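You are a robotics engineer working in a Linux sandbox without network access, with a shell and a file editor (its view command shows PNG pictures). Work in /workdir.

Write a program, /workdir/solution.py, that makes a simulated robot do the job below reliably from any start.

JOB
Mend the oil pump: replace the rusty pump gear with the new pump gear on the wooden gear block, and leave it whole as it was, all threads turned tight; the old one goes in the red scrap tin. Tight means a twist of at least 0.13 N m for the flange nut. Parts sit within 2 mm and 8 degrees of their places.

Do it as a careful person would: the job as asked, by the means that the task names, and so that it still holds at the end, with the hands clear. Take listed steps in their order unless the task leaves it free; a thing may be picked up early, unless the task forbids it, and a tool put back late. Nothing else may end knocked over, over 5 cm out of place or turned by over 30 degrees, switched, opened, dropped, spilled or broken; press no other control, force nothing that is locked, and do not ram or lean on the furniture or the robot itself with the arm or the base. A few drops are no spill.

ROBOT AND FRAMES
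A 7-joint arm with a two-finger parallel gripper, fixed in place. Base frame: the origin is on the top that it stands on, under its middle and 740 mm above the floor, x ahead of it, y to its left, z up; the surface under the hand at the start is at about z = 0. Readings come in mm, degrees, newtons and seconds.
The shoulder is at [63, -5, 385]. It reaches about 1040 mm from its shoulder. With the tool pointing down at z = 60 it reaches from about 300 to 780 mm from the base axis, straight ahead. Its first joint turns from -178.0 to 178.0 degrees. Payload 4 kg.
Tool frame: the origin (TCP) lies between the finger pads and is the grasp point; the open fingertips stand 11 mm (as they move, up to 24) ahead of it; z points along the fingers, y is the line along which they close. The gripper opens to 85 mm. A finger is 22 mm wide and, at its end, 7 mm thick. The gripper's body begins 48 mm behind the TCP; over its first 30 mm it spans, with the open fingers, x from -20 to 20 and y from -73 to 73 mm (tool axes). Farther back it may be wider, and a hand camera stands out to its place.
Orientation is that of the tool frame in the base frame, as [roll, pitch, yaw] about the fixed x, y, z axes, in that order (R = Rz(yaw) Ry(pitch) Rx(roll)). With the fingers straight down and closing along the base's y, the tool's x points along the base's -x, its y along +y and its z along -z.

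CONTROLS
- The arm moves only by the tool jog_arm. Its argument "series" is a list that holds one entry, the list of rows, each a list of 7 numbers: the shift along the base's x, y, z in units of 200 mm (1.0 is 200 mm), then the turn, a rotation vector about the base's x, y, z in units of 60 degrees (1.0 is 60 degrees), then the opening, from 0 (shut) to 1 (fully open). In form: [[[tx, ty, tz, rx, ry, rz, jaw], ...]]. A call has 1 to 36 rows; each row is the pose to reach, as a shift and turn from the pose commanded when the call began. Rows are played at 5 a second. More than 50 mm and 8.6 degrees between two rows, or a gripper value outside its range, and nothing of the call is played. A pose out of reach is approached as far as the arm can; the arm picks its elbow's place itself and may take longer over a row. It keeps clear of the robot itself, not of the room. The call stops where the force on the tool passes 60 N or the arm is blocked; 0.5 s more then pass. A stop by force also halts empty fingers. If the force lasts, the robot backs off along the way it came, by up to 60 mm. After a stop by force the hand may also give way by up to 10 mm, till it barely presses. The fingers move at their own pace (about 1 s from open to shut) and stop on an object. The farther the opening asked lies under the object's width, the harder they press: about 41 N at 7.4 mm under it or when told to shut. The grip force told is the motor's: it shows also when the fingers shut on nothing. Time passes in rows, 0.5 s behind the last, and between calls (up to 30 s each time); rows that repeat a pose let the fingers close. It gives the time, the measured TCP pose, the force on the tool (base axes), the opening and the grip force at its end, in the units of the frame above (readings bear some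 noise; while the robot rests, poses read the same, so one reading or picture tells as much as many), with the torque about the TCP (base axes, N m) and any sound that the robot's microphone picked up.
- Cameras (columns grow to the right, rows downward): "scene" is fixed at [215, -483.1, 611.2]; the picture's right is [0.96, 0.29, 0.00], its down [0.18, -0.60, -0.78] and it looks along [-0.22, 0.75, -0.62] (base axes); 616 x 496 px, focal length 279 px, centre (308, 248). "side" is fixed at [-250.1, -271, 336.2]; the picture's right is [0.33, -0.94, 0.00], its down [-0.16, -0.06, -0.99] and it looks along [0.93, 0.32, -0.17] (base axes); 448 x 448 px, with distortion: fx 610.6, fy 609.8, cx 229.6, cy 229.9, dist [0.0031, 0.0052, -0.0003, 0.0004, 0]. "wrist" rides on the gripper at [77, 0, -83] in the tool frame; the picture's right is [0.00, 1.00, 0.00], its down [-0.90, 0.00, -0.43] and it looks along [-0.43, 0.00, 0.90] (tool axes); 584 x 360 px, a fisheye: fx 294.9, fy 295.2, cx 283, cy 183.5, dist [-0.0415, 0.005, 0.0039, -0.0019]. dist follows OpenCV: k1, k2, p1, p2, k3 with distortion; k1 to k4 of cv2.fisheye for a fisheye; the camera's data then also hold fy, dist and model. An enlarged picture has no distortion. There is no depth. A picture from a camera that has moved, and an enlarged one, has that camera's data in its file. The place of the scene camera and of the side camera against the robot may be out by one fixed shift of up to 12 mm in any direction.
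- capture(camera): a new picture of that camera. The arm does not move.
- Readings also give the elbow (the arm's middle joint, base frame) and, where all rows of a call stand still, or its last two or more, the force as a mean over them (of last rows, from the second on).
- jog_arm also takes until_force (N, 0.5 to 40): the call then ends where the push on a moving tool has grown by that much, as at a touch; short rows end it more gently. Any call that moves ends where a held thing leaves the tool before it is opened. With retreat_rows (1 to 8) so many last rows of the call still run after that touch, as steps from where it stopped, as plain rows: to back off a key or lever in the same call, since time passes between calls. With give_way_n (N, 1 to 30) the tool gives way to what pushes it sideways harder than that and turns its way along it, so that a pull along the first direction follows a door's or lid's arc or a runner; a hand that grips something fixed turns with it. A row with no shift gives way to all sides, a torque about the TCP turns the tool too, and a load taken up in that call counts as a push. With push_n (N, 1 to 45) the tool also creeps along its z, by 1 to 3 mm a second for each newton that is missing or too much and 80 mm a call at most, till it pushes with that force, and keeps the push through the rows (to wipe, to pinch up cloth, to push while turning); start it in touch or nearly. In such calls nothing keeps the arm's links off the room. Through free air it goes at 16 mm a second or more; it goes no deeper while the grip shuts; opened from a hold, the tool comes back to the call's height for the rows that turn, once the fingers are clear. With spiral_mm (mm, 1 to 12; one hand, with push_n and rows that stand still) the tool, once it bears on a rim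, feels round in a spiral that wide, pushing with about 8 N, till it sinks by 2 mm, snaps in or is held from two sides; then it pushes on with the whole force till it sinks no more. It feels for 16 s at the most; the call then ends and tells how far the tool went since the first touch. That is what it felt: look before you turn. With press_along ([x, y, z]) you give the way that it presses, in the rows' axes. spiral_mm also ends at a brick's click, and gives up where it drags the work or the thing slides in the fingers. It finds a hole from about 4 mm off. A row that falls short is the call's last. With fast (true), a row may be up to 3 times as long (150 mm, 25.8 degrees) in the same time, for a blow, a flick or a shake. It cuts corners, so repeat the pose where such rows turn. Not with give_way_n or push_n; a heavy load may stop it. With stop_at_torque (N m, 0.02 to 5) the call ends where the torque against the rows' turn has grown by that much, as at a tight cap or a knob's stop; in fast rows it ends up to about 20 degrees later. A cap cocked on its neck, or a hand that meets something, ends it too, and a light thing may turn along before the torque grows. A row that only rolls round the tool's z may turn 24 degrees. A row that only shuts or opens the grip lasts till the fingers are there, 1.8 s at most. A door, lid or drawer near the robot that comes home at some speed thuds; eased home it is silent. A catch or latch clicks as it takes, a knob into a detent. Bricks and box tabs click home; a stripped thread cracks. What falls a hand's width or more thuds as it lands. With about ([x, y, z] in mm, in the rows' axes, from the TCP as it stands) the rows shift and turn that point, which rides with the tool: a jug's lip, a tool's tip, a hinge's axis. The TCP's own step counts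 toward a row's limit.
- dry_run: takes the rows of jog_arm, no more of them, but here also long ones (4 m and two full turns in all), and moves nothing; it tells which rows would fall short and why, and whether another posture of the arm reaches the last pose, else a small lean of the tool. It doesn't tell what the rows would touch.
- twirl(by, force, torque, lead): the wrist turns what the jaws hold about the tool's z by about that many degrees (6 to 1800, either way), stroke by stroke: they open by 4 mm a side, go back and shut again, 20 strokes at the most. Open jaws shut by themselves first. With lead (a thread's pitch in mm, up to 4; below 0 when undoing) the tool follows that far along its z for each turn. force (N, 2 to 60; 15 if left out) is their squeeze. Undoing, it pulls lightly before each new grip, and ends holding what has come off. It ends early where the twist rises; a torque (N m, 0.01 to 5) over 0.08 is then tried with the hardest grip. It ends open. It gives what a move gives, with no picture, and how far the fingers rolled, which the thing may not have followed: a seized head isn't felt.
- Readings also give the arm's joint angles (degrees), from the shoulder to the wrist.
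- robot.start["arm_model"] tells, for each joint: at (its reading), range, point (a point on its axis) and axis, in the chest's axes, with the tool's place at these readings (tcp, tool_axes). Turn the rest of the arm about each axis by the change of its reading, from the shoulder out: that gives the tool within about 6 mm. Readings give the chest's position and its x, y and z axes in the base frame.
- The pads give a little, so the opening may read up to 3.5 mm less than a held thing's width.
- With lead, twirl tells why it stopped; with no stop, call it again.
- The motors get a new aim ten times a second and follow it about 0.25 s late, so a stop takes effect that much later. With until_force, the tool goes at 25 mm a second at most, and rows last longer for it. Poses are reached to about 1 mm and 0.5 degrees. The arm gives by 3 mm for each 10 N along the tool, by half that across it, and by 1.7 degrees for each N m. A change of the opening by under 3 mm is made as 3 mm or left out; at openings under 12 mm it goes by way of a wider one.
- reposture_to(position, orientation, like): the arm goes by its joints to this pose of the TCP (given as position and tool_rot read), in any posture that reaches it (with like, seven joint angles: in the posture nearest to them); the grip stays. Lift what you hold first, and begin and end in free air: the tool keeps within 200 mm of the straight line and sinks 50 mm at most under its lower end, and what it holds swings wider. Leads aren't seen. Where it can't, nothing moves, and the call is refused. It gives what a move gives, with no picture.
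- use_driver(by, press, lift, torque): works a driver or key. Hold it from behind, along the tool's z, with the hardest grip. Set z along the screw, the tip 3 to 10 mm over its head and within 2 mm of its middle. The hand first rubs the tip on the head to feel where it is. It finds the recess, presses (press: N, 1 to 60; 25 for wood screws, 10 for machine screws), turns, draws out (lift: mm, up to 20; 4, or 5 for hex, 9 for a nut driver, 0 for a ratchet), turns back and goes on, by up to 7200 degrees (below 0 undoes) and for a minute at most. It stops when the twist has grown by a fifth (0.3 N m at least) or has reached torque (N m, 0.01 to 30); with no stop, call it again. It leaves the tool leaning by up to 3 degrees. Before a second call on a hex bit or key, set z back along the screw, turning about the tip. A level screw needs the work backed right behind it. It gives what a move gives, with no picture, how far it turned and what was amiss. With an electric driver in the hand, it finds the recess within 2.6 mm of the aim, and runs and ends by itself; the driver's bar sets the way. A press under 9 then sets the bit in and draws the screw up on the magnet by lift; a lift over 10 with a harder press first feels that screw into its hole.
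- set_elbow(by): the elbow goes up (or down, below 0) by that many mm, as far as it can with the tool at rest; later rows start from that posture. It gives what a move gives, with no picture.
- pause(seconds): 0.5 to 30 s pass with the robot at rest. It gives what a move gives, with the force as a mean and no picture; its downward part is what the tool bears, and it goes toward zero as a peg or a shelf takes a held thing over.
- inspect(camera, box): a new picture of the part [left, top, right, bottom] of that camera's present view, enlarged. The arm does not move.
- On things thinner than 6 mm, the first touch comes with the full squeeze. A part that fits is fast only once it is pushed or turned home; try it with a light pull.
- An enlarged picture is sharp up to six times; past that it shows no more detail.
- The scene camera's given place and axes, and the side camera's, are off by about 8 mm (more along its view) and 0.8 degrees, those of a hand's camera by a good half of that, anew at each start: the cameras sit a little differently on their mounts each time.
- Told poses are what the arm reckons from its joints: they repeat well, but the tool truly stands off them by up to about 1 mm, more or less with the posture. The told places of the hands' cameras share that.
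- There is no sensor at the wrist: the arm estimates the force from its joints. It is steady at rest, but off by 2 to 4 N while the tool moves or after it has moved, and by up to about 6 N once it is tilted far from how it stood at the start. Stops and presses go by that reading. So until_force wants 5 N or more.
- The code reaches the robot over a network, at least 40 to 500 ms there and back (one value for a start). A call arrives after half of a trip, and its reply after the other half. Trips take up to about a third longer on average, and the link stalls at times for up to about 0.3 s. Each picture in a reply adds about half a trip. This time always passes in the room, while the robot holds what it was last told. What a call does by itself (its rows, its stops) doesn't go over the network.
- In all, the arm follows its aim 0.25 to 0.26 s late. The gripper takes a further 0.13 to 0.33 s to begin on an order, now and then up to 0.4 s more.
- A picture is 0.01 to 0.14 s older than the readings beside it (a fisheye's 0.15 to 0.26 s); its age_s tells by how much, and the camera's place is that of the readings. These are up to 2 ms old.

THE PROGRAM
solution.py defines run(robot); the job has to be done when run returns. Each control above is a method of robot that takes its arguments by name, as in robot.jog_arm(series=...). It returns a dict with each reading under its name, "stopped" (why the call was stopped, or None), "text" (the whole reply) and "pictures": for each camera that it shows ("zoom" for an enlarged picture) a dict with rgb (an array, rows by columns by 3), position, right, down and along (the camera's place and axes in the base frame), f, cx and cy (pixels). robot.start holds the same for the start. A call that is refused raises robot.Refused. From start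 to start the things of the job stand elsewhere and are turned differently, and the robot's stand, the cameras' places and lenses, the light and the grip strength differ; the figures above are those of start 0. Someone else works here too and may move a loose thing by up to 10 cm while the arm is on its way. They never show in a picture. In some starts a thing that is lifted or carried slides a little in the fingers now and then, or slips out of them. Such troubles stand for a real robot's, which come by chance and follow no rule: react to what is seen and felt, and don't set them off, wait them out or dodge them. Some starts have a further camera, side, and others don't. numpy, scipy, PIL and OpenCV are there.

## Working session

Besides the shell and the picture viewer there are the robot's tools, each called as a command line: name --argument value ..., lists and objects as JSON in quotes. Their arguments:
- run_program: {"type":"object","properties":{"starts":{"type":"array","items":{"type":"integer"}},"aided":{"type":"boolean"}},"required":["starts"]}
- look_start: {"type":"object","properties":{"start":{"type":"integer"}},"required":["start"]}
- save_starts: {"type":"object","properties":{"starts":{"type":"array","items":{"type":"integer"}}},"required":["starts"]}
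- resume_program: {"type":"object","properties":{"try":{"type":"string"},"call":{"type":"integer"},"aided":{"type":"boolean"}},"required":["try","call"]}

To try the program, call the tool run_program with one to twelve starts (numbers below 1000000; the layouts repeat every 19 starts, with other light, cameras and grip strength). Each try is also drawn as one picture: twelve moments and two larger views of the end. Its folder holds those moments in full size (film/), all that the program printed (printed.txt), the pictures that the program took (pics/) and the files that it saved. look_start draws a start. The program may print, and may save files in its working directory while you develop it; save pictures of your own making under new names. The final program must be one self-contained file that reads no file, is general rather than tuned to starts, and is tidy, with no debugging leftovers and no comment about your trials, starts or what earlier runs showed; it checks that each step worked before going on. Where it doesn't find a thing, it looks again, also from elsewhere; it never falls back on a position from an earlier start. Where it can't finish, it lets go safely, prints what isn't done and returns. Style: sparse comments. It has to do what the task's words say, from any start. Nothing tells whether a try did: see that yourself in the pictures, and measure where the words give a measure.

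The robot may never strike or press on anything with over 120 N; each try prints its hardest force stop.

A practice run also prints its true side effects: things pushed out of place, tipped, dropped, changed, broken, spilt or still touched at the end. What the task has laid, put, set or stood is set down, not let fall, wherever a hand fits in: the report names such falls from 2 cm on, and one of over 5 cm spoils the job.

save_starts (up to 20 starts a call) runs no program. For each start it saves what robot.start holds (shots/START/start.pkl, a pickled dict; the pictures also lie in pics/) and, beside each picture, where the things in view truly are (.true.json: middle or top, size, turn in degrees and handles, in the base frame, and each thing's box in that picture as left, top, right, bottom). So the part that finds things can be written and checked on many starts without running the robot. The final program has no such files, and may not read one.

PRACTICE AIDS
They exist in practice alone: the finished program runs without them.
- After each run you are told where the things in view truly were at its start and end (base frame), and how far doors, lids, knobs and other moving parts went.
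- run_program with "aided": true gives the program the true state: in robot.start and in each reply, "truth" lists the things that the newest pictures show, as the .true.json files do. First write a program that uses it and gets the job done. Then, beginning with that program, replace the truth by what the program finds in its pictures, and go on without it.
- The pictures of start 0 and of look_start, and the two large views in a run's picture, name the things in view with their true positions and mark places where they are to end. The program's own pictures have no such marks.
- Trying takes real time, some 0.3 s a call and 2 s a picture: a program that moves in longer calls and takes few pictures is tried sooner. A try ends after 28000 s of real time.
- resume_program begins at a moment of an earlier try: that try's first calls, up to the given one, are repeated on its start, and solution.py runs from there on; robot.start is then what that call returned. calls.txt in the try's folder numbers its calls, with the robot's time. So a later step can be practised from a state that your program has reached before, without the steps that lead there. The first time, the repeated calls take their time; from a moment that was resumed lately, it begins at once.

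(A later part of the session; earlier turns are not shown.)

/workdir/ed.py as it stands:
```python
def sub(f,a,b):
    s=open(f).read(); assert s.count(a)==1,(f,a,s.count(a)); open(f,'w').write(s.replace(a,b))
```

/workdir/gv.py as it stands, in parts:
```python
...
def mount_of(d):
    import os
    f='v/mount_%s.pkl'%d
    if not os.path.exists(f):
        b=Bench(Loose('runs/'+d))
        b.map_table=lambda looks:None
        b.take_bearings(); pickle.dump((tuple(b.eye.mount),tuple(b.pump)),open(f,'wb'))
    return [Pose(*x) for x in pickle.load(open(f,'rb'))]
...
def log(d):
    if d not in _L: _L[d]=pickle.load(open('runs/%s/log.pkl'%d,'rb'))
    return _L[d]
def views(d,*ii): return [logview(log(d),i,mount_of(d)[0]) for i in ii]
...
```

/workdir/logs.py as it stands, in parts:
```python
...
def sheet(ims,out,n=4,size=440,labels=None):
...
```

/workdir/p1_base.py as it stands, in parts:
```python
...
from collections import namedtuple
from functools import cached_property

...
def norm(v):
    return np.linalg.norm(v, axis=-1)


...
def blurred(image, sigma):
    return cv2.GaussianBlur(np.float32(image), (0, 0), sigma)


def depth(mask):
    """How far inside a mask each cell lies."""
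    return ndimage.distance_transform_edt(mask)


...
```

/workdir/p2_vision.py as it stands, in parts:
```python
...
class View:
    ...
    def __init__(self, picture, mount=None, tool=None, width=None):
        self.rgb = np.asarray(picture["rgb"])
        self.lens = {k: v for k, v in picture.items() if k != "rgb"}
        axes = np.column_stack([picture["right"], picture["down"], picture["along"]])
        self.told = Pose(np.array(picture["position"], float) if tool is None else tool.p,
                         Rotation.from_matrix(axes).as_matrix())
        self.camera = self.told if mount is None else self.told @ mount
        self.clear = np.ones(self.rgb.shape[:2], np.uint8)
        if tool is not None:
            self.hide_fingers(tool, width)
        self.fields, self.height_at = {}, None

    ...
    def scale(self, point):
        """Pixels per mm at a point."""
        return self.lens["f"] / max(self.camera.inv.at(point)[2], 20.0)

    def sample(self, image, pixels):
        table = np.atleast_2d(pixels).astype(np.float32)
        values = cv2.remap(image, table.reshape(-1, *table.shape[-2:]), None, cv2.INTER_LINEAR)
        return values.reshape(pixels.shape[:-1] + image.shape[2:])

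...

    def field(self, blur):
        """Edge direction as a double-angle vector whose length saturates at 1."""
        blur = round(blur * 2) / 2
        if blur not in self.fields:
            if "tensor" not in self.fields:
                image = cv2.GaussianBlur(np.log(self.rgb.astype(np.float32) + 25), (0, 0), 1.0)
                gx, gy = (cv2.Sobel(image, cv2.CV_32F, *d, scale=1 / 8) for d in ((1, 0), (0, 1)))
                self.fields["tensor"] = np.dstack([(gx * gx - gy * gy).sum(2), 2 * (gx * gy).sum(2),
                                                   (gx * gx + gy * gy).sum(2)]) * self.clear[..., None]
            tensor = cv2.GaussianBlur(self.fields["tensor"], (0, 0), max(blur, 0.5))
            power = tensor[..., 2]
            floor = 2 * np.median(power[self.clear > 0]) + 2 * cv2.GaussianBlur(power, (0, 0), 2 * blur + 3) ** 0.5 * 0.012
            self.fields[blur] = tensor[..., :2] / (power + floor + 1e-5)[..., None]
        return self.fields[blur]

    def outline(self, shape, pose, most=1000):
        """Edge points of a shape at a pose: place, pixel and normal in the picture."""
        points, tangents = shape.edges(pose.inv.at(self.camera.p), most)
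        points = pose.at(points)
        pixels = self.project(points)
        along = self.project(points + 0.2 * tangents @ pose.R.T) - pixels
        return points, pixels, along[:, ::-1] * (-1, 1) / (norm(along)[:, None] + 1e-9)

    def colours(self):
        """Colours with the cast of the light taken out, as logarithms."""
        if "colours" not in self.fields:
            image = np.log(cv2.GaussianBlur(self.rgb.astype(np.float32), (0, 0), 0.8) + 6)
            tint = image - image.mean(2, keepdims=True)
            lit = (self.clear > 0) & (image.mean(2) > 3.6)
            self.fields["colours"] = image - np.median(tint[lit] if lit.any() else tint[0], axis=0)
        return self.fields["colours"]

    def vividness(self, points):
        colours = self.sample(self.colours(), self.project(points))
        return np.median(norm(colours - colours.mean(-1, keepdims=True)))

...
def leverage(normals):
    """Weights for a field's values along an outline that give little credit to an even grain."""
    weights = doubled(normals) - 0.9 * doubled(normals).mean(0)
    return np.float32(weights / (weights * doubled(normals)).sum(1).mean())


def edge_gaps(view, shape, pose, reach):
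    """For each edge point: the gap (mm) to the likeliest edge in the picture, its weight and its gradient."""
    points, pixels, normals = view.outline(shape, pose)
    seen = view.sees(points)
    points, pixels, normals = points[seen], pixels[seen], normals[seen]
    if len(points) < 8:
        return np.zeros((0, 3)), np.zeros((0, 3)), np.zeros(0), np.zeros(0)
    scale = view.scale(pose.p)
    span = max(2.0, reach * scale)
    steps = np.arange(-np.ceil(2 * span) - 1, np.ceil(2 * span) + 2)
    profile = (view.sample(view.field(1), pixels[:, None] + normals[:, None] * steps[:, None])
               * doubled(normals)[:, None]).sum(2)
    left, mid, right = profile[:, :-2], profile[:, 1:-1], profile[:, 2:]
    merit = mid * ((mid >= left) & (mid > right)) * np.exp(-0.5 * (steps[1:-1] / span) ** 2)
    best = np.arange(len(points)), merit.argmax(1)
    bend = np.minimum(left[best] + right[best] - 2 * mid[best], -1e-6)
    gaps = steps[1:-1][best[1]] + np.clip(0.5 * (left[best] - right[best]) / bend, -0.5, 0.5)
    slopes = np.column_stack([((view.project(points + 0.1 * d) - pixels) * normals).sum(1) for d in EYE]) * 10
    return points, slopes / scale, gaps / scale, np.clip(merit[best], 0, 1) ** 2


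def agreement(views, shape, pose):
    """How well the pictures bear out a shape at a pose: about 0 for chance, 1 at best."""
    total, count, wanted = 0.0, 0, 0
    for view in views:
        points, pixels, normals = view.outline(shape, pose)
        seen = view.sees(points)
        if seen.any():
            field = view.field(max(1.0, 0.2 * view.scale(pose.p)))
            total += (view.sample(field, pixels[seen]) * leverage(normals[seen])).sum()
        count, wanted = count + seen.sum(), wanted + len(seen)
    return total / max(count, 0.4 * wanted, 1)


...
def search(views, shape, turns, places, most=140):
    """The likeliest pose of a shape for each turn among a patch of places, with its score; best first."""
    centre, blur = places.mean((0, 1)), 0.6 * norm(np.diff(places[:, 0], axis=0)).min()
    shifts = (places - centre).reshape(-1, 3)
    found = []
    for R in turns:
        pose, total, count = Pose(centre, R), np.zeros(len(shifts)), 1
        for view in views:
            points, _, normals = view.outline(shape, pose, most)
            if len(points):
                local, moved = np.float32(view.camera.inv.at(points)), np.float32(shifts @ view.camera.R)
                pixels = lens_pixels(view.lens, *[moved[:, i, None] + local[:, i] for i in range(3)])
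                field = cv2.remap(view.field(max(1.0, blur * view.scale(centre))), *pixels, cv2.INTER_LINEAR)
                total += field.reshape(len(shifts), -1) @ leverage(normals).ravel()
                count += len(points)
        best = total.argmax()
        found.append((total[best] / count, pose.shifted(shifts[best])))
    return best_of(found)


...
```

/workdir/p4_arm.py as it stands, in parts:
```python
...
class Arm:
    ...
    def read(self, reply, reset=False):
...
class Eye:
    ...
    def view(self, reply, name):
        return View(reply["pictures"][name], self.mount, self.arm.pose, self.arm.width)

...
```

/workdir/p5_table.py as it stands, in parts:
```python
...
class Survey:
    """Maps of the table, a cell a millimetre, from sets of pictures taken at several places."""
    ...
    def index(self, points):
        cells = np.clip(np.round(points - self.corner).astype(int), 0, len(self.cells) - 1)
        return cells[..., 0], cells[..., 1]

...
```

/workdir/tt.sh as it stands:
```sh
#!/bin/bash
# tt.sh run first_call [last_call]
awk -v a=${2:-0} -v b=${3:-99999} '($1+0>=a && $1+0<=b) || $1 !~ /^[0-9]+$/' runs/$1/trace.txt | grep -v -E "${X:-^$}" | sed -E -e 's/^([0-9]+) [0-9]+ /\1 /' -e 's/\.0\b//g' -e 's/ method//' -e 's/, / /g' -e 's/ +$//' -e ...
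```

run_program --starts '[53,55,56,51,40,46,49,50,52,54,39,47]' --aided true

```text
start 53: the program ran to its end; ended at 1120 s after 400 calls; force stops 0; side effects: none; picture: runs/022_start53/film.png
truly, at the start (base frame, mm): pump gear middle [122.0, 363.0, 22.0], turned -128.0 degrees; brass wear plate middle [240.0, 530.0, 55.0], turned -90.0 degrees; pump cover middle [240.0, 530.0, 69.0], turned -90.0 degrees; flange nut middle [240.0, 586.0, 82.0], turned -90.0 degrees; flange nut middle [240.0, 474.0, 82.0], turned -90.0 degrees; scrap top [322.0, 364.0, 4.0], turned -84.0 degrees; red scrap tin middle [322.0, 364.0, 18.0], turned -84.0 degrees; red-ringed gear middle [360.0, 155.0, 22.0], turned -68.0 degrees; black lock washer middle [275.0, 240.0, 19.0], turned 53.0 degrees; needle bearing middle [275.0, 155.0, 22.0], turned -79.0 degrees; left gear board middle [275.0, 155.0, 9.0], turned -90.0 degrees; mainshaft nut middle [360.0, 70.0, 16.0], turned -90.0 degrees; wooden gear block middle [216.0, 375.0, 13.0], turned -97.0 degrees; oil pump leaflet middle [549.0, 609.0, 133.0], turned -96.0 degrees; distance sleeve middle [190.0, 240.0, 15.0], turned 20.0 degrees; grooved shift sleeve middle [275.0, 70.0, 21.0], turned -35.0 degrees
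truly, at the end (base frame, mm): pump gear middle [240.0, 512.0, 42.0], turned 71.0 degrees; brass wear plate middle [240.0, 529.0, 55.0], turned -90.0 degrees; pump cover middle [240.0, 529.0, 69.0], turned -90.0 degrees; flange nut middle [240.0, 586.0, 82.0], turned 57.0 degrees; flange nut middle [240.0, 474.0, 82.0], turned 63.0 degrees; rusty pump gear middle [322.0, 363.0, 32.0], turned -96.0 degrees; scrap top [322.0, 364.0, 4.0], turned -84.0 degrees; wooden gear block middle [216.0, 375.0, 13.0], turned -97.0 degrees; red scrap tin middle [322.0, 364.0, 18.0], turned -84.0 degrees; black lock washer middle [275.0, 240.0, 19.0], turned 53.0 degrees; distance sleeve middle [190.0, 240.0, 15.0], turned 20.0 degrees; ribbed wooden rest middle [275.0, 740.0, 8.0], turned -90.0 degrees; oil pump leaflet middle [549.0, 609.0, 133.0], turned -96.0 degrees; needle bearing middle [275.0, 155.0, 22.0], turned -79.0 degrees; yellow-ringed gear middle [190.0, 155.0, 18.0], turned 9.0 degrees; left gear board middle [275.0, 155.0, 9.0], turned -90.0 degrees
The pump is mended.

start 55: the simulator could not run this start; take another

start 56: the program did not end by itself; ended at 64 s after 44 calls; force stops 0; side effects: none; picture: runs/022_start56/film.png
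truly, at the start (base frame, mm): pump gear middle [297.0, 55.0, 28.0], turned 136.0 degrees; brass wear plate middle [270.0, 190.0, 55.0], turned 0.0 degrees; pump cover middle [270.0, 190.0, 69.0], turned 0.0 degrees; flange nut middle [214.0, 190.0, 82.0], turned 0.0 degrees; flange nut middle [326.0, 190.0, 82.0], turned 0.0 degrees; scrap top [435.0, 290.0, 4.0], turned 0.0 degrees; oil pump leaflet middle [238.0, 458.0, 133.0], turned 1.0 degrees; ribbed wooden rest middle [60.0, 225.0, 8.0], turned 0.0 degrees; red scrap tin middle [435.0, 290.0, 18.0], turned 0.0 degrees
truly, at the end (base frame, mm): pump gear middle [297.0, 55.0, 28.0], turned 136.0 degrees; brass wear plate middle [270.0, 190.0, 55.0], turned 0.0 degrees; pump cover middle [270.0, 190.0, 69.0], turned 0.0 degrees; flange nut middle [214.0, 190.0, 82.0], turned 0.0 degrees; flange nut middle [326.0, 190.0, 82.0], turned 0.0 degrees; scrap top [435.0, 290.0, 4.0], turned 0.0 degrees; wooden gear block middle [440.0, 160.0, 13.0], turned 0.0 degrees; distance sleeve middle [560.0, 140.0, 15.0], turned 110.0 degrees

start 51: the program ran to its end; ended at 1377 s after 455 calls; force stops 0; side effects: none; picture: runs/022_start51/film.png
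truly, at the start (base frame, mm): pump gear middle [133.0, 506.0, 28.0], turned 117.0 degrees; brass wear plate middle [240.0, 630.0, 55.0], turned -90.0 degrees; pump cover middle [240.0, 630.0, 69.0], turned -90.0 degrees; flange nut middle [240.0, 686.0, 82.0], turned -90.0 degrees; flange nut middle [240.0, 574.0, 82.0], turned -90.0 degrees; scrap top [373.0, 466.0, 4.0], turned -97.0 degrees
truly, at the end (base frame, mm): pump gear middle [240.0, 612.0, 42.0], turned 144.0 degrees; brass wear plate middle [239.0, 630.0, 55.0], turned -90.0 degrees; pump cover middle [240.0, 630.0, 69.0], turned -90.0 degrees; flange nut middle [240.0, 686.0, 82.0], turned 69.0 degrees; flange nut middle [240.0, 574.0, 82.0], turned 63.0 degrees; rusty pump gear middle [374.0, 465.0, 32.0], turned -90.0 degrees; scrap top [373.0, 466.0, 4.0], turned -97.0 degrees; wooden gear block middle [212.0, 460.0, 13.0], turned -93.0 degrees; red scrap tin middle [373.0, 466.0, 18.0], turned -97.0 degrees; black lock washer middle [275.0, 340.0, 19.0], turned 53.0 degrees; distance sleeve middle [190.0, 340.0, 15.0], turned 20.0 degrees; oil pump leaflet middle [557.0, 554.0, 133.0], turned -91.0 degrees; ribbed wooden rest middle [275.0, 840.0, 8.0], turned -90.0 degrees; needle bearing middle [275.0, 255.0, 22.0], turned -79.0 degrees; yellow-ringed gear middle [190.0, 255.0, 18.0], turned 9.0 degrees; left gear board middle [275.0, 255.0, 9.0], turned -90.0 degrees
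The pump is mended.

start 40: the program ran to its end; ended at 1152 s after 388 calls; force stops 0; side effects: none; picture: runs/022_start40/film.png
truly, at the start (base frame, mm): pump gear middle [428.0, 302.0, 28.0], turned -159.0 degrees; brass wear plate middle [615.0, 276.0, 55.0], turned -135.0 degrees; pump cover middle [615.0, 276.0, 69.0], turned -135.0 degrees; flange nut middle [655.0, 315.0, 82.0], turned -135.0 degrees; flange nut middle [576.0, 236.0, 82.0], turned -135.0 degrees; scrap top [557.0, 104.0, 4.0], turned 40.0 degrees; black lock washer middle [435.0, 46.0, 19.0], turned 8.0 degrees; needle bearing middle [375.0, -14.0, 22.0], turned -124.0 degrees; red-ringed gear middle [435.0, -74.0, 22.0], turned -113.0 degrees; distance sleeve middle [375.0, 106.0, 15.0], turned -25.0 degrees; red scrap tin middle [557.0, 104.0, 18.0], turned 40.0 degrees; left gear board middle [375.0, -14.0, 9.0], turned -135.0 degrees; wooden gear block middle [474.0, 177.0, 13.0], turned -135.0 degrees; yellow-ringed gear middle [315.0, 46.0, 18.0], turned -36.0 degrees; grooved shift sleeve middle [315.0, -74.0, 21.0], turned -80.0 degrees; mainshaft nut middle [375.0, -134.0, 16.0], turned -135.0 degrees
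truly, at the end (base frame, mm): pump gear middle [603.0, 263.0, 42.0], turned -154.0 degrees; brass wear plate middle [615.0, 276.0, 55.0], turned -135.0 degrees; pump cover middle [616.0, 276.0, 69.0], turned -135.0 degrees; flange nut middle [655.0, 315.0, 82.0], turned 15.0 degrees; flange nut middle [576.0, 236.0, 82.0], turned 23.0 degrees; rusty pump gear middle [558.0, 104.0, 32.0], turned -131.0 degrees; scrap top [557.0, 104.0, 4.0], turned 40.0 degrees; wooden gear block middle [474.0, 177.0, 13.0], turned -135.0 degrees; red scrap tin middle [557.0, 104.0, 18.0], turned 40.0 degrees; black lock washer middle [435.0, 46.0, 19.0], turned 8.0 degrees; distance sleeve middle [375.0, 106.0, 15.0], turned -25.0 degrees; oil pump leaflet middle [871.0, 124.0, 133.0], turned -146.0 degrees; ribbed wooden rest middle [788.0, 400.0, 8.0], turned -135.0 degrees; needle bearing middle [375.0, -14.0, 22.0], turned -124.0 degrees; yellow-ringed gear middle [315.0, 46.0, 18.0], turned -36.0 degrees; left gear board middle [375.0, -14.0, 9.0], turned -135.0 degrees
The pump is mended.

start 46: the program did not end by itself; ended at 645 s after 240 calls; force stops 0; side effects: none; picture: runs/022_start46/film.png
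truly, at the start (base frame, mm): pump gear middle [333.0, 155.0, 28.0], turned -108.0 degrees; brass wear plate middle [320.0, 240.0, 55.0], turned 0.0 degrees; pump cover middle [320.0, 240.0, 69.0], turned 0.0 degrees; flange nut middle [264.0, 240.0, 82.0], turned 0.0 degrees; flange nut middle [376.0, 240.0, 82.0], turned 0.0 degrees; scrap top [464.0, 357.0, 4.0], turned -8.0 degrees; distance sleeve middle [610.0, 190.0, 15.0], turned 110.0 degrees; wooden gear block middle [490.0, 210.0, 13.0], turned 0.0 degrees; yellow-ringed gear middle [695.0, 190.0, 18.0], turned 99.0 degrees; black lock washer middle [610.0, 275.0, 19.0], turned 143.0 degrees; brass synchro ring middle [780.0, 190.0, 20.0], turned 33.0 degrees; needle bearing middle [695.0, 275.0, 22.0], turned 11.0 degrees; left gear board middle [695.0, 275.0, 9.0], turned 0.0 degrees
truly, at the end (base frame, mm): pump gear middle [302.0, 240.0, 42.0], turned 0.0 degrees; pump gear middle [308.0, 14.0, 20.0], turned 157.0 degrees; brass wear plate middle [461.0, -30.0, 3.0], turned 30.0 degrees; pump cover middle [521.0, 79.0, 11.0], turned 0.0 degrees; flange nut middle [250.0, 349.0, 6.0], turned -179.0 degrees; flange nut middle [432.0, 73.0, 6.0], turned -122.0 degrees; rusty pump gear middle [481.0, 399.0, 26.0], turned -6.0 degrees; scrap top [463.0, 377.0, 4.0], turned -13.0 degrees; red scrap tin middle [463.0, 377.0, 18.0], turned -13.0 degrees; black lock washer middle [610.0, 275.0, 19.0], turned 143.0 degrees; wooden gear block middle [490.0, 210.0, 13.0], turned 0.0 degrees; red-ringed gear middle [695.0, 360.0, 22.0], turned 22.0 degrees; oil pump leaflet middle [269.0, 535.0, 133.0], turned 2.0 degrees; needle bearing middle [695.0, 275.0, 22.0], turned 11.0 degrees; distance sleeve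 middle [610.0, 190.0, 15.0], turned 110.0 degrees; left gear board middle [695.0, 275.0, 9.0], turned 0.0 degrees

start 49: the program did not end by itself; ended at 314 s after 109 calls; force stops 0; side effects: none; picture: runs/022_start49/film.png
truly, at the start (base frame, mm): pump gear middle [407.0, 74.0, 28.0], turned -60.0 degrees; brass wear plate middle [270.0, 190.0, 55.0], turned 0.0 degrees; pump cover middle [270.0, 190.0, 69.0], turned 0.0 degrees; flange nut middle [214.0, 190.0, 82.0], turned 0.0 degrees; flange nut middle [326.0, 190.0, 82.0], turned 0.0 degrees; scrap top [435.0, 290.0, 4.0], turned 0.0 degrees; distance sleeve middle [560.0, 140.0, 15.0], turned 110.0 degrees; wooden gear block middle [440.0, 160.0, 13.0], turned 0.0 degrees; yellow-ringed gear middle [645.0, 140.0, 18.0], turned 99.0 degrees; black lock washer middle [560.0, 225.0, 19.0], turned 143.0 degrees; brass synchro ring middle [730.0, 140.0, 20.0], turned 33.0 degrees; needle bearing middle [645.0, 225.0, 22.0], turned 11.0 degrees; left gear board middle [645.0, 225.0, 9.0], turned 0.0 degrees; red scrap tin middle [435.0, 290.0, 18.0], turned 0.0 degrees; grooved shift sleeve middle [730.0, 225.0, 21.0], turned 55.0 degrees
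truly, at the end (base frame, mm): pump gear middle [407.0, 74.0, 28.0], turned -60.0 degrees; brass wear plate middle [270.0, 190.0, 55.0], turned 0.0 degrees; pump cover middle [270.0, 190.0, 69.0], turned 0.0 degrees; flange nut middle [214.0, 190.0, 82.0], turned 0.0 degrees; flange nut middle [340.0, 100.0, 6.0], turned 148.0 degrees; scrap top [435.0, 290.0, 4.0], turned 0.0 degrees; wooden gear block middle [440.0, 160.0, 13.0], turned 0.0 degrees; red scrap tin middle [435.0, 290.0, 18.0], turned 0.0 degrees; distance sleeve middle [560.0, 140.0, 15.0], turned 110.0 degrees; black lock washer middle [560.0, 225.0, 19.0], turned 143.0 degrees; yellow-ringed gear middle [645.0, 140.0, 18.0], turned 99.0 degrees; ribbed wooden rest middle [60.0, 225.0, 8.0], turned 0.0 degrees; needle bearing middle [645.0, 225.0, 22.0], turned 11.0 degrees; left gear board middle [645.0, 225.0, 9.0], turned 0.0 degrees; red-ringed gear middle [645.0, 310.0, 22.0], turned 22.0 degrees; oil pump leaflet middle [371.0, 490.0, 133.0], turned -7.0 degrees

start 50: the program ran to its end; ended at 117 s after 52 calls; force stops 0; side effects: none; picture: runs/022_start50/film.png
truly, at the start (base frame, mm): pump gear middle [493.0, 116.0, 28.0], turned 111.0 degrees; brass wear plate middle [320.0, 240.0, 55.0], turned 0.0 degrees; pump cover middle [320.0, 240.0, 69.0], turned 0.0 degrees; flange nut middle [264.0, 240.0, 82.0], turned 0.0 degrees; flange nut middle [376.0, 240.0, 82.0], turned 0.0 degrees; scrap top [473.0, 372.0, 4.0], turned -2.0 degrees; oil pump leaflet middle [244.0, 552.0, 133.0], turned 0.0 degrees; red scrap tin middle [473.0, 372.0, 18.0], turned -2.0 degrees; wooden gear block middle [490.0, 210.0, 13.0], turned 0.0 degrees; black lock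 washer middle [610.0, 275.0, 19.0], turned 143.0 degrees
truly, at the end (base frame, mm): pump gear middle [493.0, 116.0, 28.0], turned 111.0 degrees; brass wear plate middle [320.0, 240.0, 55.0], turned 0.0 degrees; pump cover middle [320.0, 240.0, 69.0], turned 0.0 degrees; flange nut middle [264.0, 240.0, 82.0], turned 0.0 degrees; flange nut middle [376.0, 240.0, 82.0], turned 0.0 degrees; scrap top [473.0, 372.0, 4.0], turned -2.0 degrees; ribbed wooden rest middle [110.0, 275.0, 8.0], turned 0.0 degrees
Stopped: the arm was stopped on its way. Not done: finding the pump, taking off the first nut, taking off the second nut, taking off the cover, taking off the wear plate, scrapping the rusty gear, fitting the new gear, fitting the wear plate, fitting the cover, tightening the first nut, tightening the second nut.

start 52: the program ran to its end; ended at 1086 s after 349 calls; force stops 0; side effects: none; picture: runs/022_start52/film.png
truly, at the start (base frame, mm): pump gear middle [635.0, -333.0, 28.0], turned 73.0 degrees; brass wear plate middle [630.0, -240.0, 55.0], turned 180.0 degrees; pump cover middle [630.0, -240.0, 69.0], turned -180.0 degrees; flange nut middle [686.0, -240.0, 82.0], turned -180.0 degrees; flange nut middle [574.0, -240.0, 82.0], turned -180.0 degrees; scrap top [480.0, -357.0, 4.0], turned -179.0 degrees; wooden gear block middle [460.0, -210.0, 13.0], turned 180.0 degrees; distance sleeve middle [340.0, -190.0, 15.0], turned -70.0 degrees; black lock washer middle [340.0, -275.0, 19.0], turned -37.0 degrees; red scrap tin middle [480.0, -357.0, 18.0], turned -179.0 degrees; yellow-ringed gear middle [255.0, -190.0, 18.0], turned -81.0 degrees; needle bearing middle [255.0, -275.0, 22.0], turned -169.0 degrees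; left gear board middle [255.0, -275.0, 9.0], turned 180.0 degrees
truly, at the end (base frame, mm): pump gear middle [612.0, -240.0, 42.0], turned 125.0 degrees; brass wear plate middle [630.0, -240.0, 55.0], turned -180.0 degrees; pump cover middle [630.0, -240.0, 69.0], turned 180.0 degrees; flange nut middle [686.0, -240.0, 82.0], turned -30.0 degrees; flange nut middle [574.0, -240.0, 82.0], turned -32.0 degrees; rusty pump gear middle [479.0, -358.0, 32.0], turned 178.0 degrees; scrap top [480.0, -357.0, 4.0], turned -179.0 degrees; wooden gear block middle [460.0, -210.0, 13.0], turned 180.0 degrees; red scrap tin middle [480.0, -357.0, 18.0], turned -179.0 degrees; black lock washer middle [340.0, -275.0, 19.0], turned -37.0 degrees; distance sleeve middle [340.0, -190.0, 15.0], turned -70.0 degrees; oil pump leaflet middle [572.0, -544.0, 133.0], turned -178.0 degrees; ribbed wooden rest middle [840.0, -275.0, 8.0], turned 180.0 degrees; needle bearing middle [255.0, -275.0, 22.0], turned -169.0 degrees; yellow-ringed gear middle [255.0, -190.0, 18.0], turned -81.0 degrees; left gear board middle [255.0, -275.0, 9.0], turned 180.0 degrees
The pump is mended.

start 54: the program ran to its end; ended at 1201 s after 406 calls; force stops 0; side effects: none; picture: runs/022_start54/film.png
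truly, at the start (base frame, mm): pump gear middle [513.0, 380.0, 28.0], turned -155.0 degrees; brass wear plate middle [615.0, 276.0, 55.0], turned -135.0 degrees; pump cover middle [615.0, 276.0, 69.0], turned -135.0 degrees; flange nut middle [655.0, 315.0, 82.0], turned -135.0 degrees; flange nut middle [576.0, 236.0, 82.0], turned -135.0 degrees; scrap top [596.0, 83.0, 4.0], turned -171.0 degrees; red-ringed gear middle [435.0, -74.0, 22.0], turned -113.0 degrees; black lock washer middle [435.0, 46.0, 19.0], turned 8.0 degrees; needle bearing middle [375.0, -14.0, 22.0], turned -124.0 degrees; mainshaft nut middle [375.0, -134.0, 16.0], turned -135.0 degrees; red scrap tin middle [596.0, 83.0, 18.0], turned -171.0 degrees; left gear board middle [375.0, -14.0, 9.0], turned -135.0 degrees; grooved shift sleeve middle [315.0, -74.0, 21.0], turned -80.0 degrees; mainshaft leaflet middle [416.0, -346.0, 133.0], turned -135.0 degrees; distance sleeve middle [375.0, 106.0, 15.0], turned -25.0 degrees; yellow-ringed gear middle [315.0, 46.0, 18.0], turned -36.0 degrees
truly, at the end (base frame, mm): pump gear middle [603.0, 263.0, 42.0], turned 170.0 degrees; brass wear plate middle [615.0, 275.0, 55.0], turned -135.0 degrees; pump cover middle [615.0, 276.0, 69.0], turned -135.0 degrees; flange nut middle [655.0, 315.0, 82.0], turned 59.0 degrees; flange nut middle [576.0, 236.0, 82.0], turned 15.0 degrees; rusty pump gear middle [597.0, 82.0, 32.0], turned -134.0 degrees; scrap top [596.0, 83.0, 4.0], turned -171.0 degrees; wooden gear block middle [474.0, 177.0, 13.0], turned -135.0 degrees; red scrap tin middle [596.0, 83.0, 18.0], turned -171.0 degrees; black lock washer middle [435.0, 46.0, 19.0], turned 8.0 degrees; distance sleeve middle [375.0, 106.0, 15.0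], turned -25.0 degrees; ribbed wooden rest middle [789.0, 399.0, 8.0], turned -135.0 degrees; oil pump leaflet middle [903.0, 100.0, 133.0], turned -134.0 degrees; needle bearing middle [375.0, -14.0, 22.0], turned -124.0 degrees; yellow-ringed gear middle [315.0, 46.0, 18.0], turned -36.0 degrees; left gear board middle [375.0, -14.0, 9.0], turned -135.0 degrees
The pump is mended.

start 39: the program ran to its end; ended at 1298 s after 413 calls; force stops 0; side effects: none; picture: runs/022_start39/film.png
truly, at the start (base frame, mm): pump gear middle [128.0, 494.0, 28.0], turned 63.0 degrees; brass wear plate middle [240.0, 630.0, 55.0], turned -90.0 degrees; pump cover middle [240.0, 630.0, 69.0], turned -90.0 degrees; flange nut middle [240.0, 686.0, 82.0], turned -90.0 degrees; flange nut middle [240.0, 574.0, 82.0], turned -90.0 degrees; scrap top [348.0, 471.0, 4.0], turned -91.0 degrees; black lock washer middle [275.0, 340.0, 19.0], turned 53.0 degrees; red scrap tin middle [348.0, 471.0, 18.0], turned -91.0 degrees; red-ringed gear middle [360.0, 255.0, 22.0], turned -68.0 degrees; oil pump leaflet middle [523.0, 584.0, 133.0], turned -90.0 degrees; needle bearing middle [275.0, 255.0, 22.0], turned -79.0 degrees; left gear board middle [275.0, 255.0, 9.0], turned -90.0 degrees; wooden gear block middle [210.0, 460.0, 13.0], turned -90.0 degrees; distance sleeve middle [190.0, 340.0, 15.0], turned 20.0 degrees; mainshaft nut middle [360.0, 170.0, 16.0], turned -90.0 degrees; grooved shift sleeve middle [275.0, 170.0, 21.0], turned -35.0 degrees
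truly, at the end (base frame, mm): pump gear middle [240.0, 612.0, 42.0], turned 72.0 degrees; brass wear plate middle [240.0, 631.0, 55.0], turned -90.0 degrees; pump cover middle [240.0, 630.0, 69.0], turned -90.0 degrees; flange nut middle [240.0, 686.0, 82.0], turned 54.0 degrees; flange nut middle [240.0, 574.0, 82.0], turned 61.0 degrees; rusty pump gear middle [348.0, 467.0, 32.0], turned 1.0 degrees; scrap top [348.0, 470.0, 4.0], turned -91.0 degrees; wooden gear block middle [210.0, 460.0, 13.0], turned -90.0 degrees; red scrap tin middle [348.0, 470.0, 18.0], turned -91.0 degrees; oil pump leaflet middle [523.0, 584.0, 133.0], turned -90.0 degrees; black lock washer middle [275.0, 340.0, 19.0], turned 53.0 degrees; distance sleeve middle [190.0, 340.0, 15.0], turned 20.0 degrees; ribbed wooden rest middle [275.0, 840.0, 8.0], turned -90.0 degrees; needle bearing middle [275.0, 255.0, 22.0], turned -79.0 degrees; yellow-ringed gear middle [190.0, 255.0, 18.0], turned 9.0 degrees; left gear board middle [275.0, 255.0, 9.0], turned -90.0 degrees
The pump is mended.

start 47: the program ran to its end; ended at 1001 s after 334 calls; force stops 0; side effects: none; picture: runs/022_start47/film.png
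truly, at the start (base frame, mm): pump gear middle [537.0, -96.0, 28.0], turned -92.0 degrees; brass wear plate middle [630.0, -240.0, 55.0], turned 180.0 degrees; pump cover middle [630.0, -240.0, 69.0], turned -180.0 degrees; flange nut middle [686.0, -240.0, 82.0], turned -180.0 degrees; flange nut middle [574.0, -240.0, 82.0], turned -180.0 degrees; scrap top [464.0, -340.0, 4.0], turned -178.0 degrees; wooden gear block middle [460.0, -210.0, 13.0], turned 180.0 degrees; distance sleeve middle [340.0, -190.0, 15.0], turned -70.0 degrees
truly, at the end (base frame, mm): pump gear middle [612.0, -240.0, 42.0], turned -55.0 degrees; brass wear plate middle [630.0, -241.0, 55.0], turned -180.0 degrees; pump cover middle [631.0, -240.0, 69.0], turned 180.0 degrees; flange nut middle [686.0, -240.0, 82.0], turned -27.0 degrees; flange nut middle [574.0, -240.0, 82.0], turned -27.0 degrees; rusty pump gear middle [464.0, -342.0, 32.0], turned -179.0 degrees; scrap top [464.0, -340.0, 4.0], turned -178.0 degrees; wooden gear block middle [460.0, -210.0, 13.0], turned 180.0 degrees; red scrap tin middle [464.0, -340.0, 18.0], turned -178.0 degrees; black lock washer middle [340.0, -275.0, 19.0], turned -37.0 degrees; distance sleeve middle [340.0, -190.0, 15.0], turned -70.0 degrees; ribbed wooden rest middle [840.0, -275.0, 8.0], turned 180.0 degrees; oil pump leaflet middle [733.0, -524.0, 133.0], turned 179.0 degrees; needle bearing middle [255.0, -275.0, 22.0], turned -169.0 degrees; yellow-ringed gear middle [255.0, -190.0, 18.0], turned -81.0 degrees; left gear board middle [255.0, -275.0, 9.0], turned 180.0 degrees
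The pump is mended.
```

```bash
cd /workdir; for s in 56 46 49 50; do echo == $s; ls runs/022_start$s; tail -5 runs/022_start$s/printed.txt; tail -3 runs/022_start$s/calls.txt; done; ./tt.sh 022_start50; grep -h calibrate runs/022*/trace.txt
```

```text
== 56
calls.txt
film
film.png
pics
printed.txt
solution.py
trace.txt
42 62.1 s inspect
43 62.7 s inspect
44 63.3 s inspect
== 46
calls.txt
film
film.png
pics
printed.txt
solution.py
trace.txt
238 619.8 s inspect
239 641.6 s jog_arm
240 645.3 s inspect
== 49
calls.txt
film
film.png
pics
printed.txt
solution.py
trace.txt
107 280.0 s jog_arm
108 282.4 s jog_arm
109 313.6 s jog_arm
== 50
calls.txt
film
film.png
log.pkl
pics
printed.txt
solution.py
trace.txt
Stopped: the arm was stopped on its way. Not done: finding the pump, taking off the first nut, taking off the second nut, taking off the cover, taking off the wear plate, scrapping the rusty gear, fitting the new gear, fitting the wear plate, fitting the cover, tightening the first nut, tightening the second nut.
50 111.2 s jog_arm
51 114.8 s jog_arm
52 116.5 s jog_arm
3 find_pump  -> P(322.4 233.7 0 y-0 l0) cpu4
18 tiles [322.4 233.7 0] 330.00
29 calibrate  -> [P(319.5 239.7 0 y0 l0) P(-4 -36.3 -107.6 y-0.2 l0)]
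44 tiles [407.5 -4.3 0] 330.00
50  ! the arm was blocked (hand on something outside)  [-101.2 391.4 334.3] w84.9 [('stops so far' 1)]
29 43 calibrate  -> [P(239.4 629.8 -0.0 y90.0 l0) P(-0.7 -34.4 -107.0 y0.3 l0)] 
29 39 calibrate  -> [P(615.0 275.8 -0.0 y44.9 l0) P(4.9 -33.2 -114.8 y-0.2 l1)] 
29 36 calibrate  -> [P(320.6 239.1 0.0 y-0.1 l0) P(-1.3 -35.6 -104.4 y-0.5 l0)] 
29 35 calibrate  -> [P(630.2 -240.2 -0.0 y0.2 l0) P(0.2 -29.7 -116.7 y0.1 l0)] 
29 34 calibrate  -> [P(270.4 190.3 0.0 y-0.1 l0) P(-1.7 -33.6 -106.3 y0.2 l0)] 
29 37 calibrate  -> [P(319.5 239.7 0.0 y0.0 l0) P(-4.0 -36.3 -107.6 y-0.2 l0)] 
29 40 calibrate  -> [P(238.8 629.7 0.0 y89.7 l0) P(3.8 -33.0 -100.0 y0.6 l1)] 
29 40 calibrate  -> [P(629.7 -239.8 0.0 y-0.1 l0) P(0.2 -33.8 -100.5 y-0.1 l0)] 
29 34 calibrate  -> [P(240.0 529.5 -0.0 y89.7 l0) P(1.8 -33.5 -120.0 y-0.1 l0)] 
29 38 calibrate  -> [P(614.9 275.2 0.0 y44.9 l0) P(0.1 -33.1 -109.9 y0.0 l0)] 
29 36 calibrate  -> [P(269.7 240.5 0.0 y-0.1 l0) P(-3.1 -34.5 -113.6 y0.2 l0)] 
29 41 calibrate  -> [P(270.4 190.0 -0.0 y-0.1 l0) P(-0.9 -34.2 -108.7 y0.4 l0)] 
```

```bash
cd /workdir; free -m; cat /sys/fs/cgroup/memory.max /sys/fs/cgroup/memory.peak /sys/fs/cgroup/memory.events 2>&1; nproc; df -h /workdir | tail -1; du -sh runs; for s in 56 46 49; do echo == $s; ./tt.sh 022_start$s | tail -4; ls -l --time-style=full-iso runs/022_start$s | awk '{print $5,$7,$9}' | tr '\n' ';'; done; ps aux | head
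```

```text
               total        used        free      shared  buff/cache   available
Mem:            3984         365        3644          13         198        3619
Swap:              0           0           0
cat: /sys/fs/cgroup/memory.max: No such file or directory
cat: /sys/fs/cgroup/memory.peak: No such file or directory
cat: /sys/fs/cgroup/memory.events: No such file or directory
2
/dev/vda        252G  5.4G   76G   7% /
3.8G	runs
== 56
3 find_pump  -> P(268.3 189.4 0 y0.2 l0) cpu5
18 tiles [268.3 189.4 0] 330.00
29 calibrate  -> [P(270.4 190 -0 y-0.1 l0) P(-0.9 -34.2 -108.7 y0.4 l0)]
44 tiles [385.4 -57 0] 330.00
  ;780 00:00:00.000000000 calls.txt;4096 07:24:54.493361926 film;1267151 00:00:00.000000000 film.png;4096 07:24:47.789362227 pics;0 07:21:03.694654377 printed.txt;83168 07:21:03.333372307 solution.py;209 07:22:26.429368575 trace.txt;== 46
221  examine P(463.7 358.7 33 y18.6 l0) False P(463.7 358.7 33 y18.6 l0) true(481 399 26 y-6 l128) 0.19
236  tiles [463.7 358.7 33] 220.00
236  guesses 5 60 0.20 P(491.2 333.7 39.6 y-59.5 l70) 0.09 P(406.6 351.8 45 y-72.8 l55) 0.00 P(304.3 191.5 35.9 y-53.6 l53) 0.20
236  guesses 17 60 0.41 P(481.7 398 26.2 y85.9 l53) 0.19 P(482.9 391.9 40.4 y179.7 l94) 0.16 P(376.7 287.8 24.3 y-75.7 l57) 0.41
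  ;4635 00:00:00.000000000 calls.txt;4096 07:50:32.077292874 film;1294905 00:00:00.000000000 film.png;4096 07:47:43.245300457 pics;0 07:21:36.283968397 printed.txt;83168 07:21:35.913164984 solution.py;3297 07:46:46.145303021 trace.txt;== 49
61 undo_nut flange nut
63  read_nut True P(326.4 190.1 76.5 y-1.7 l0) true(326 190 82 y0 l0) 0.56
104  transfer flange nut
108  ! touch  [341.6 99.5 28.4] w16.8
  ;2018 00:00:00.000000000 calls.txt;4096 07:42:17.285315095 film;1220068 00:00:00.000000000 film.png;4096 07:34:14.385336782 pics;0 07:21:37.778238243 printed.txt;83168 07:21:37.349152668 solution.py;673 07:36:31.821330609 trace.txt;USER       PID %CPU %MEM    VSZ   RSS TTY      STAT START   TIME COMMAND
root         1  0.8  0.3  66196 13800 ?        S<Ll 02:31   2:43 /process_api --firecracker-init --addr 0.0.0.0:2024 --max-ws-buffer-size 32768 --block-local-connections --log-vsock-port 5002 --control-vsock-port 5001 --listen-vsock-port 2024 --tcp-readiness-only --auth-required
root         2  0.0  0.0      0     0 ?        S    02:31   0:00 [kthreadd]
root         3  0.0  0.0      0     0 ?        S    02:31   0:00 [pool_workqueue_release]
root         4  0.0  0.0      0     0 ?        I<   02:31   0:00 [kworker/R-rcu_gp]
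root         5  0.0  0.0      0     0 ?        I<   02:31   0:00 [kworker/R-sync_wq]
root         6  0.0  0.0      0     0 ?        I<   02:31   0:00 [kworker/R-kvfree_rcu_reclaim]
root         7  0.0  0.0      0     0 ?        I<   02:31   0:00 [kworker/R-slub_flushwq]
root         8  0.0  0.0      0     0 ?        I<   02:31   0:00 [kworker/R-netns]
root        10  0.0  0.0      0     0 ?        I<   02:31   0:00 [kworker/0:0H-kblockd]
```

```bash
cd /workdir; python - <<'EOF'
from ed import sub
sub('p1_base.py','from functools import cached_property','from functools import cached_property, lru_cache')
sub('p2_vision.py','self.fields, self.height_at = {}, None','self.height_at = None')
s=open('p2_vision.py').read()
a=s.index('    def field(self, blur):'); b=s.index('    def outline(self')
s=s[:a]+'''    @lru_cache(maxsize=7)
    def tensor(self):
        image = blurred(np.log(np.float32(self.rgb) + 25), 1.0)
        gx, gy = (cv2.Sobel(image, cv2.CV_32F, *d, scale=1 / 8) for d in ((1, 0), (0, 1)))
        return np.dstack([(gx * gx - gy * gy).sum(2), 2 * (gx * gy).sum(2), (gx * gx + gy * gy).sum(2)]) * self.clear[..., None]

    @lru_cache(maxsize=19)
    def field(self, blur):
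        """Edge direction as a double-angle vector whose length saturates at 1."""
        tensor = blurred(self.tensor(), blur)
        power = tensor[..., 2]
        floor = 2 * np.median(power[self.clear > 0]) + 0.024 * np.sqrt(blurred(power, 2 * blur + 3))
        return tensor[..., :2] / (power + floor + 1e-5)[..., None]

    def field_at(self, point, blur):
        """The field, blurred by so many mm at a point."""
        return self.field(max(1.0, round(2 * blur * self.scale(point)) / 2))

'''+s[b:]
a=s.index('    def colours(self):'); b=s.index('    def vividness(')
s=s[:a]+'''    @lru_cache(maxsize=6)
    def colours(self):
        """Colours with the cast of the light taken out, as logarithms."""
        image = np.log(blurred(self.rgb, 0.8) + 6)
        tint = image - image.mean(2, keepdims=True)
        lit = (self.clear > 0) & (image.mean(2) > 3.6)
        return image - np.median(tint[lit] if lit.any() else tint[0], axis=0)

'''+s[b:]
open('p2_vision.py','w').write(s)
sub('p2_vision.py','''            field = view.field(max(1.0, 0.2 * view.scale(pose.p)))
            total += (view.sample(field, pixels[seen]) * leverage(normals[seen])).sum()''','''            total += (view.sample(view.field_at(pose.p, 0.2), pixels[seen]) * leverage(normals[seen])).sum()''')
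sub('p2_vision.py','view.field(max(1.0, blur * view.scale(centre)))','view.field_at(centre, blur)')
sub('p2_vision.py','view.field(1),','view.field(1.0),')
EOF
cat > t29.py <<'EOF'
from gv import *
ims=[]
for d in sys.argv[1:]:
    m,pump=mount_of(d); L=log(d); ii=[i for i in range(3,60) if L[i][0]=='inspect' and 'tiles' in L[i][3] and 'take_bearings' in L[i][3]]; V=views(d,*ii)
    looks=[V[i:i+4] for i in range(0,len(V)-3,4)]
    for n in range(3,len(looks)+1,3):
        t=Survey(looks[:n],pump.p,440); r=norm(t.cells[...,:2]-(60,0)); free=depth(t.floor)*(np.abs(r-480)<185); print(d,n,(free>65).sum())
        ims.append(np.dstack([t.coloured*200,t.floor*120+(free>65)*120,t.seen*80+(np.abs(r-480)<185)*80]).astype(np.uint8)[::-1,::-1])
sheet(ims,'v/a.png',4,380)
EOF
python t29.py 022_start50 020_start17 020_start18 018_start11
```

```text
Traceback (most recent call last):
  File "/workdir/t29.py", line 4, in <module>
    m,pump=mount_of(d); L=log(d); ii=[i for i in range(3,60) if L[i][0]=='inspect' and 'tiles' in L[i][3] and 'take_bearings' in L[i][3]]; V=views(d,*ii)
                                                                ~^^^
IndexError: list index out of range
```

View /workdir/v/a.png

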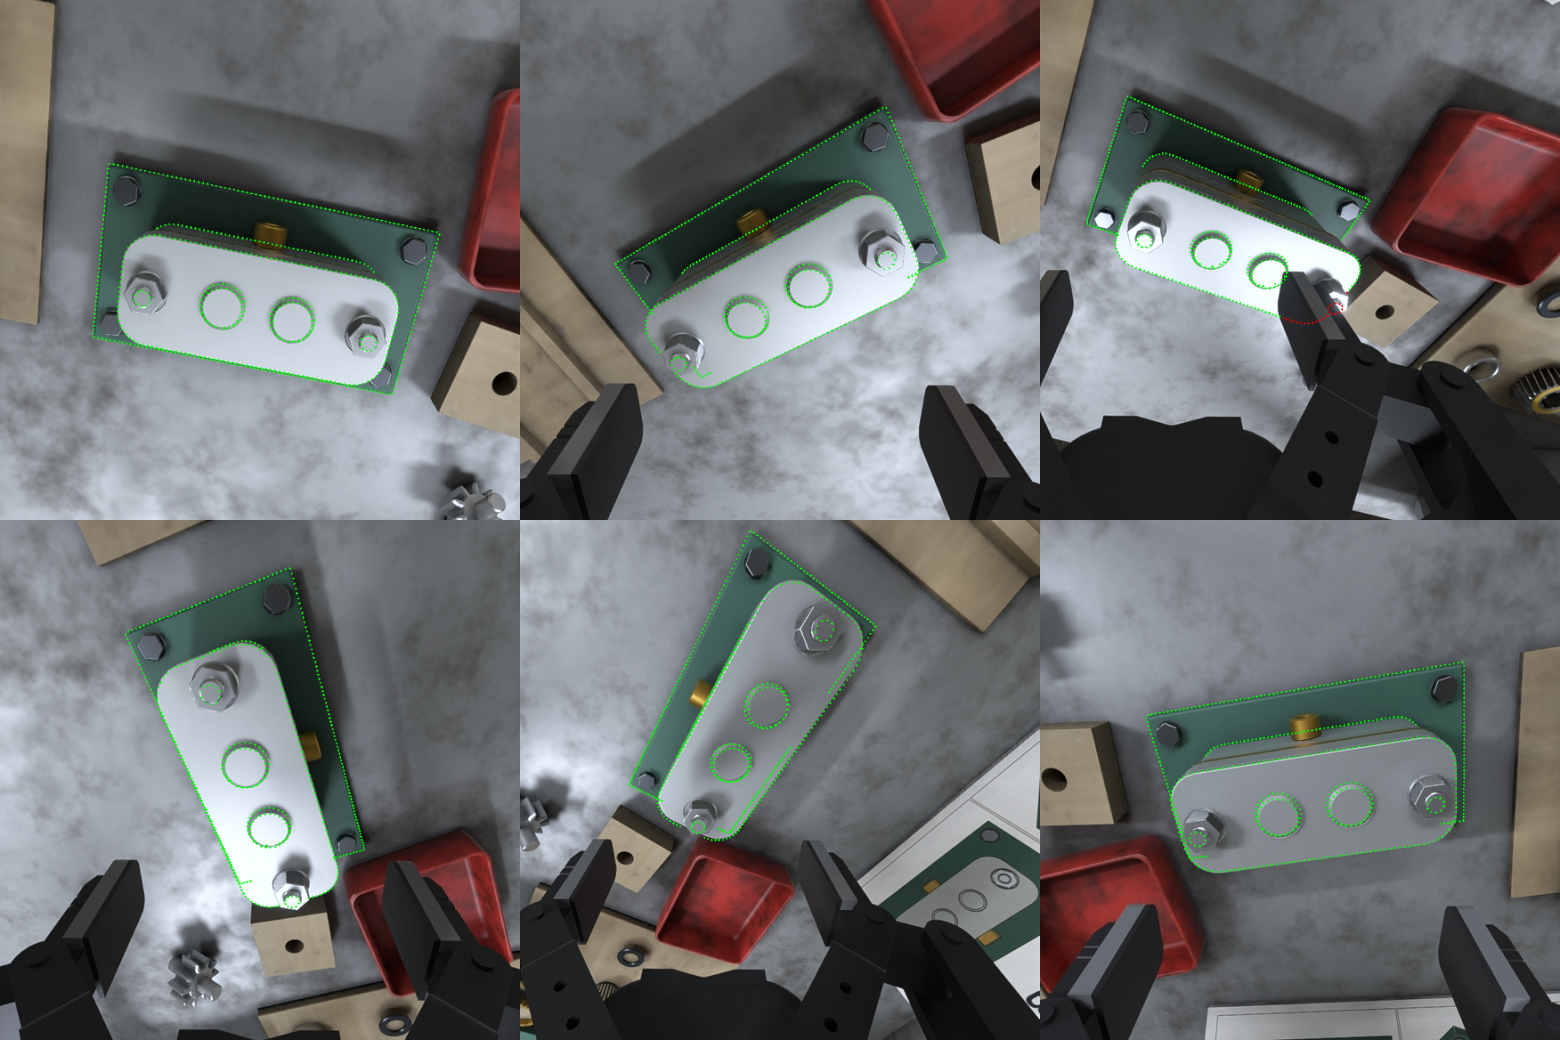

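```bash
cd /workdir; sed -i 's/range(3,60)/range(3,min(len(L),62))/' t29.py; python t29.py 022_start50 020_start17 020_start18 018_start11
```

```text
022_start50 3 16536
022_start50 6 27497
020_start17 3 4193
020_start17 6 32723
020_start18 3 5782
020_start18 6 22830
020_start18 9 41427
018_start11 3 8650
018_start11 6 19329
018_start11 9 44495
```

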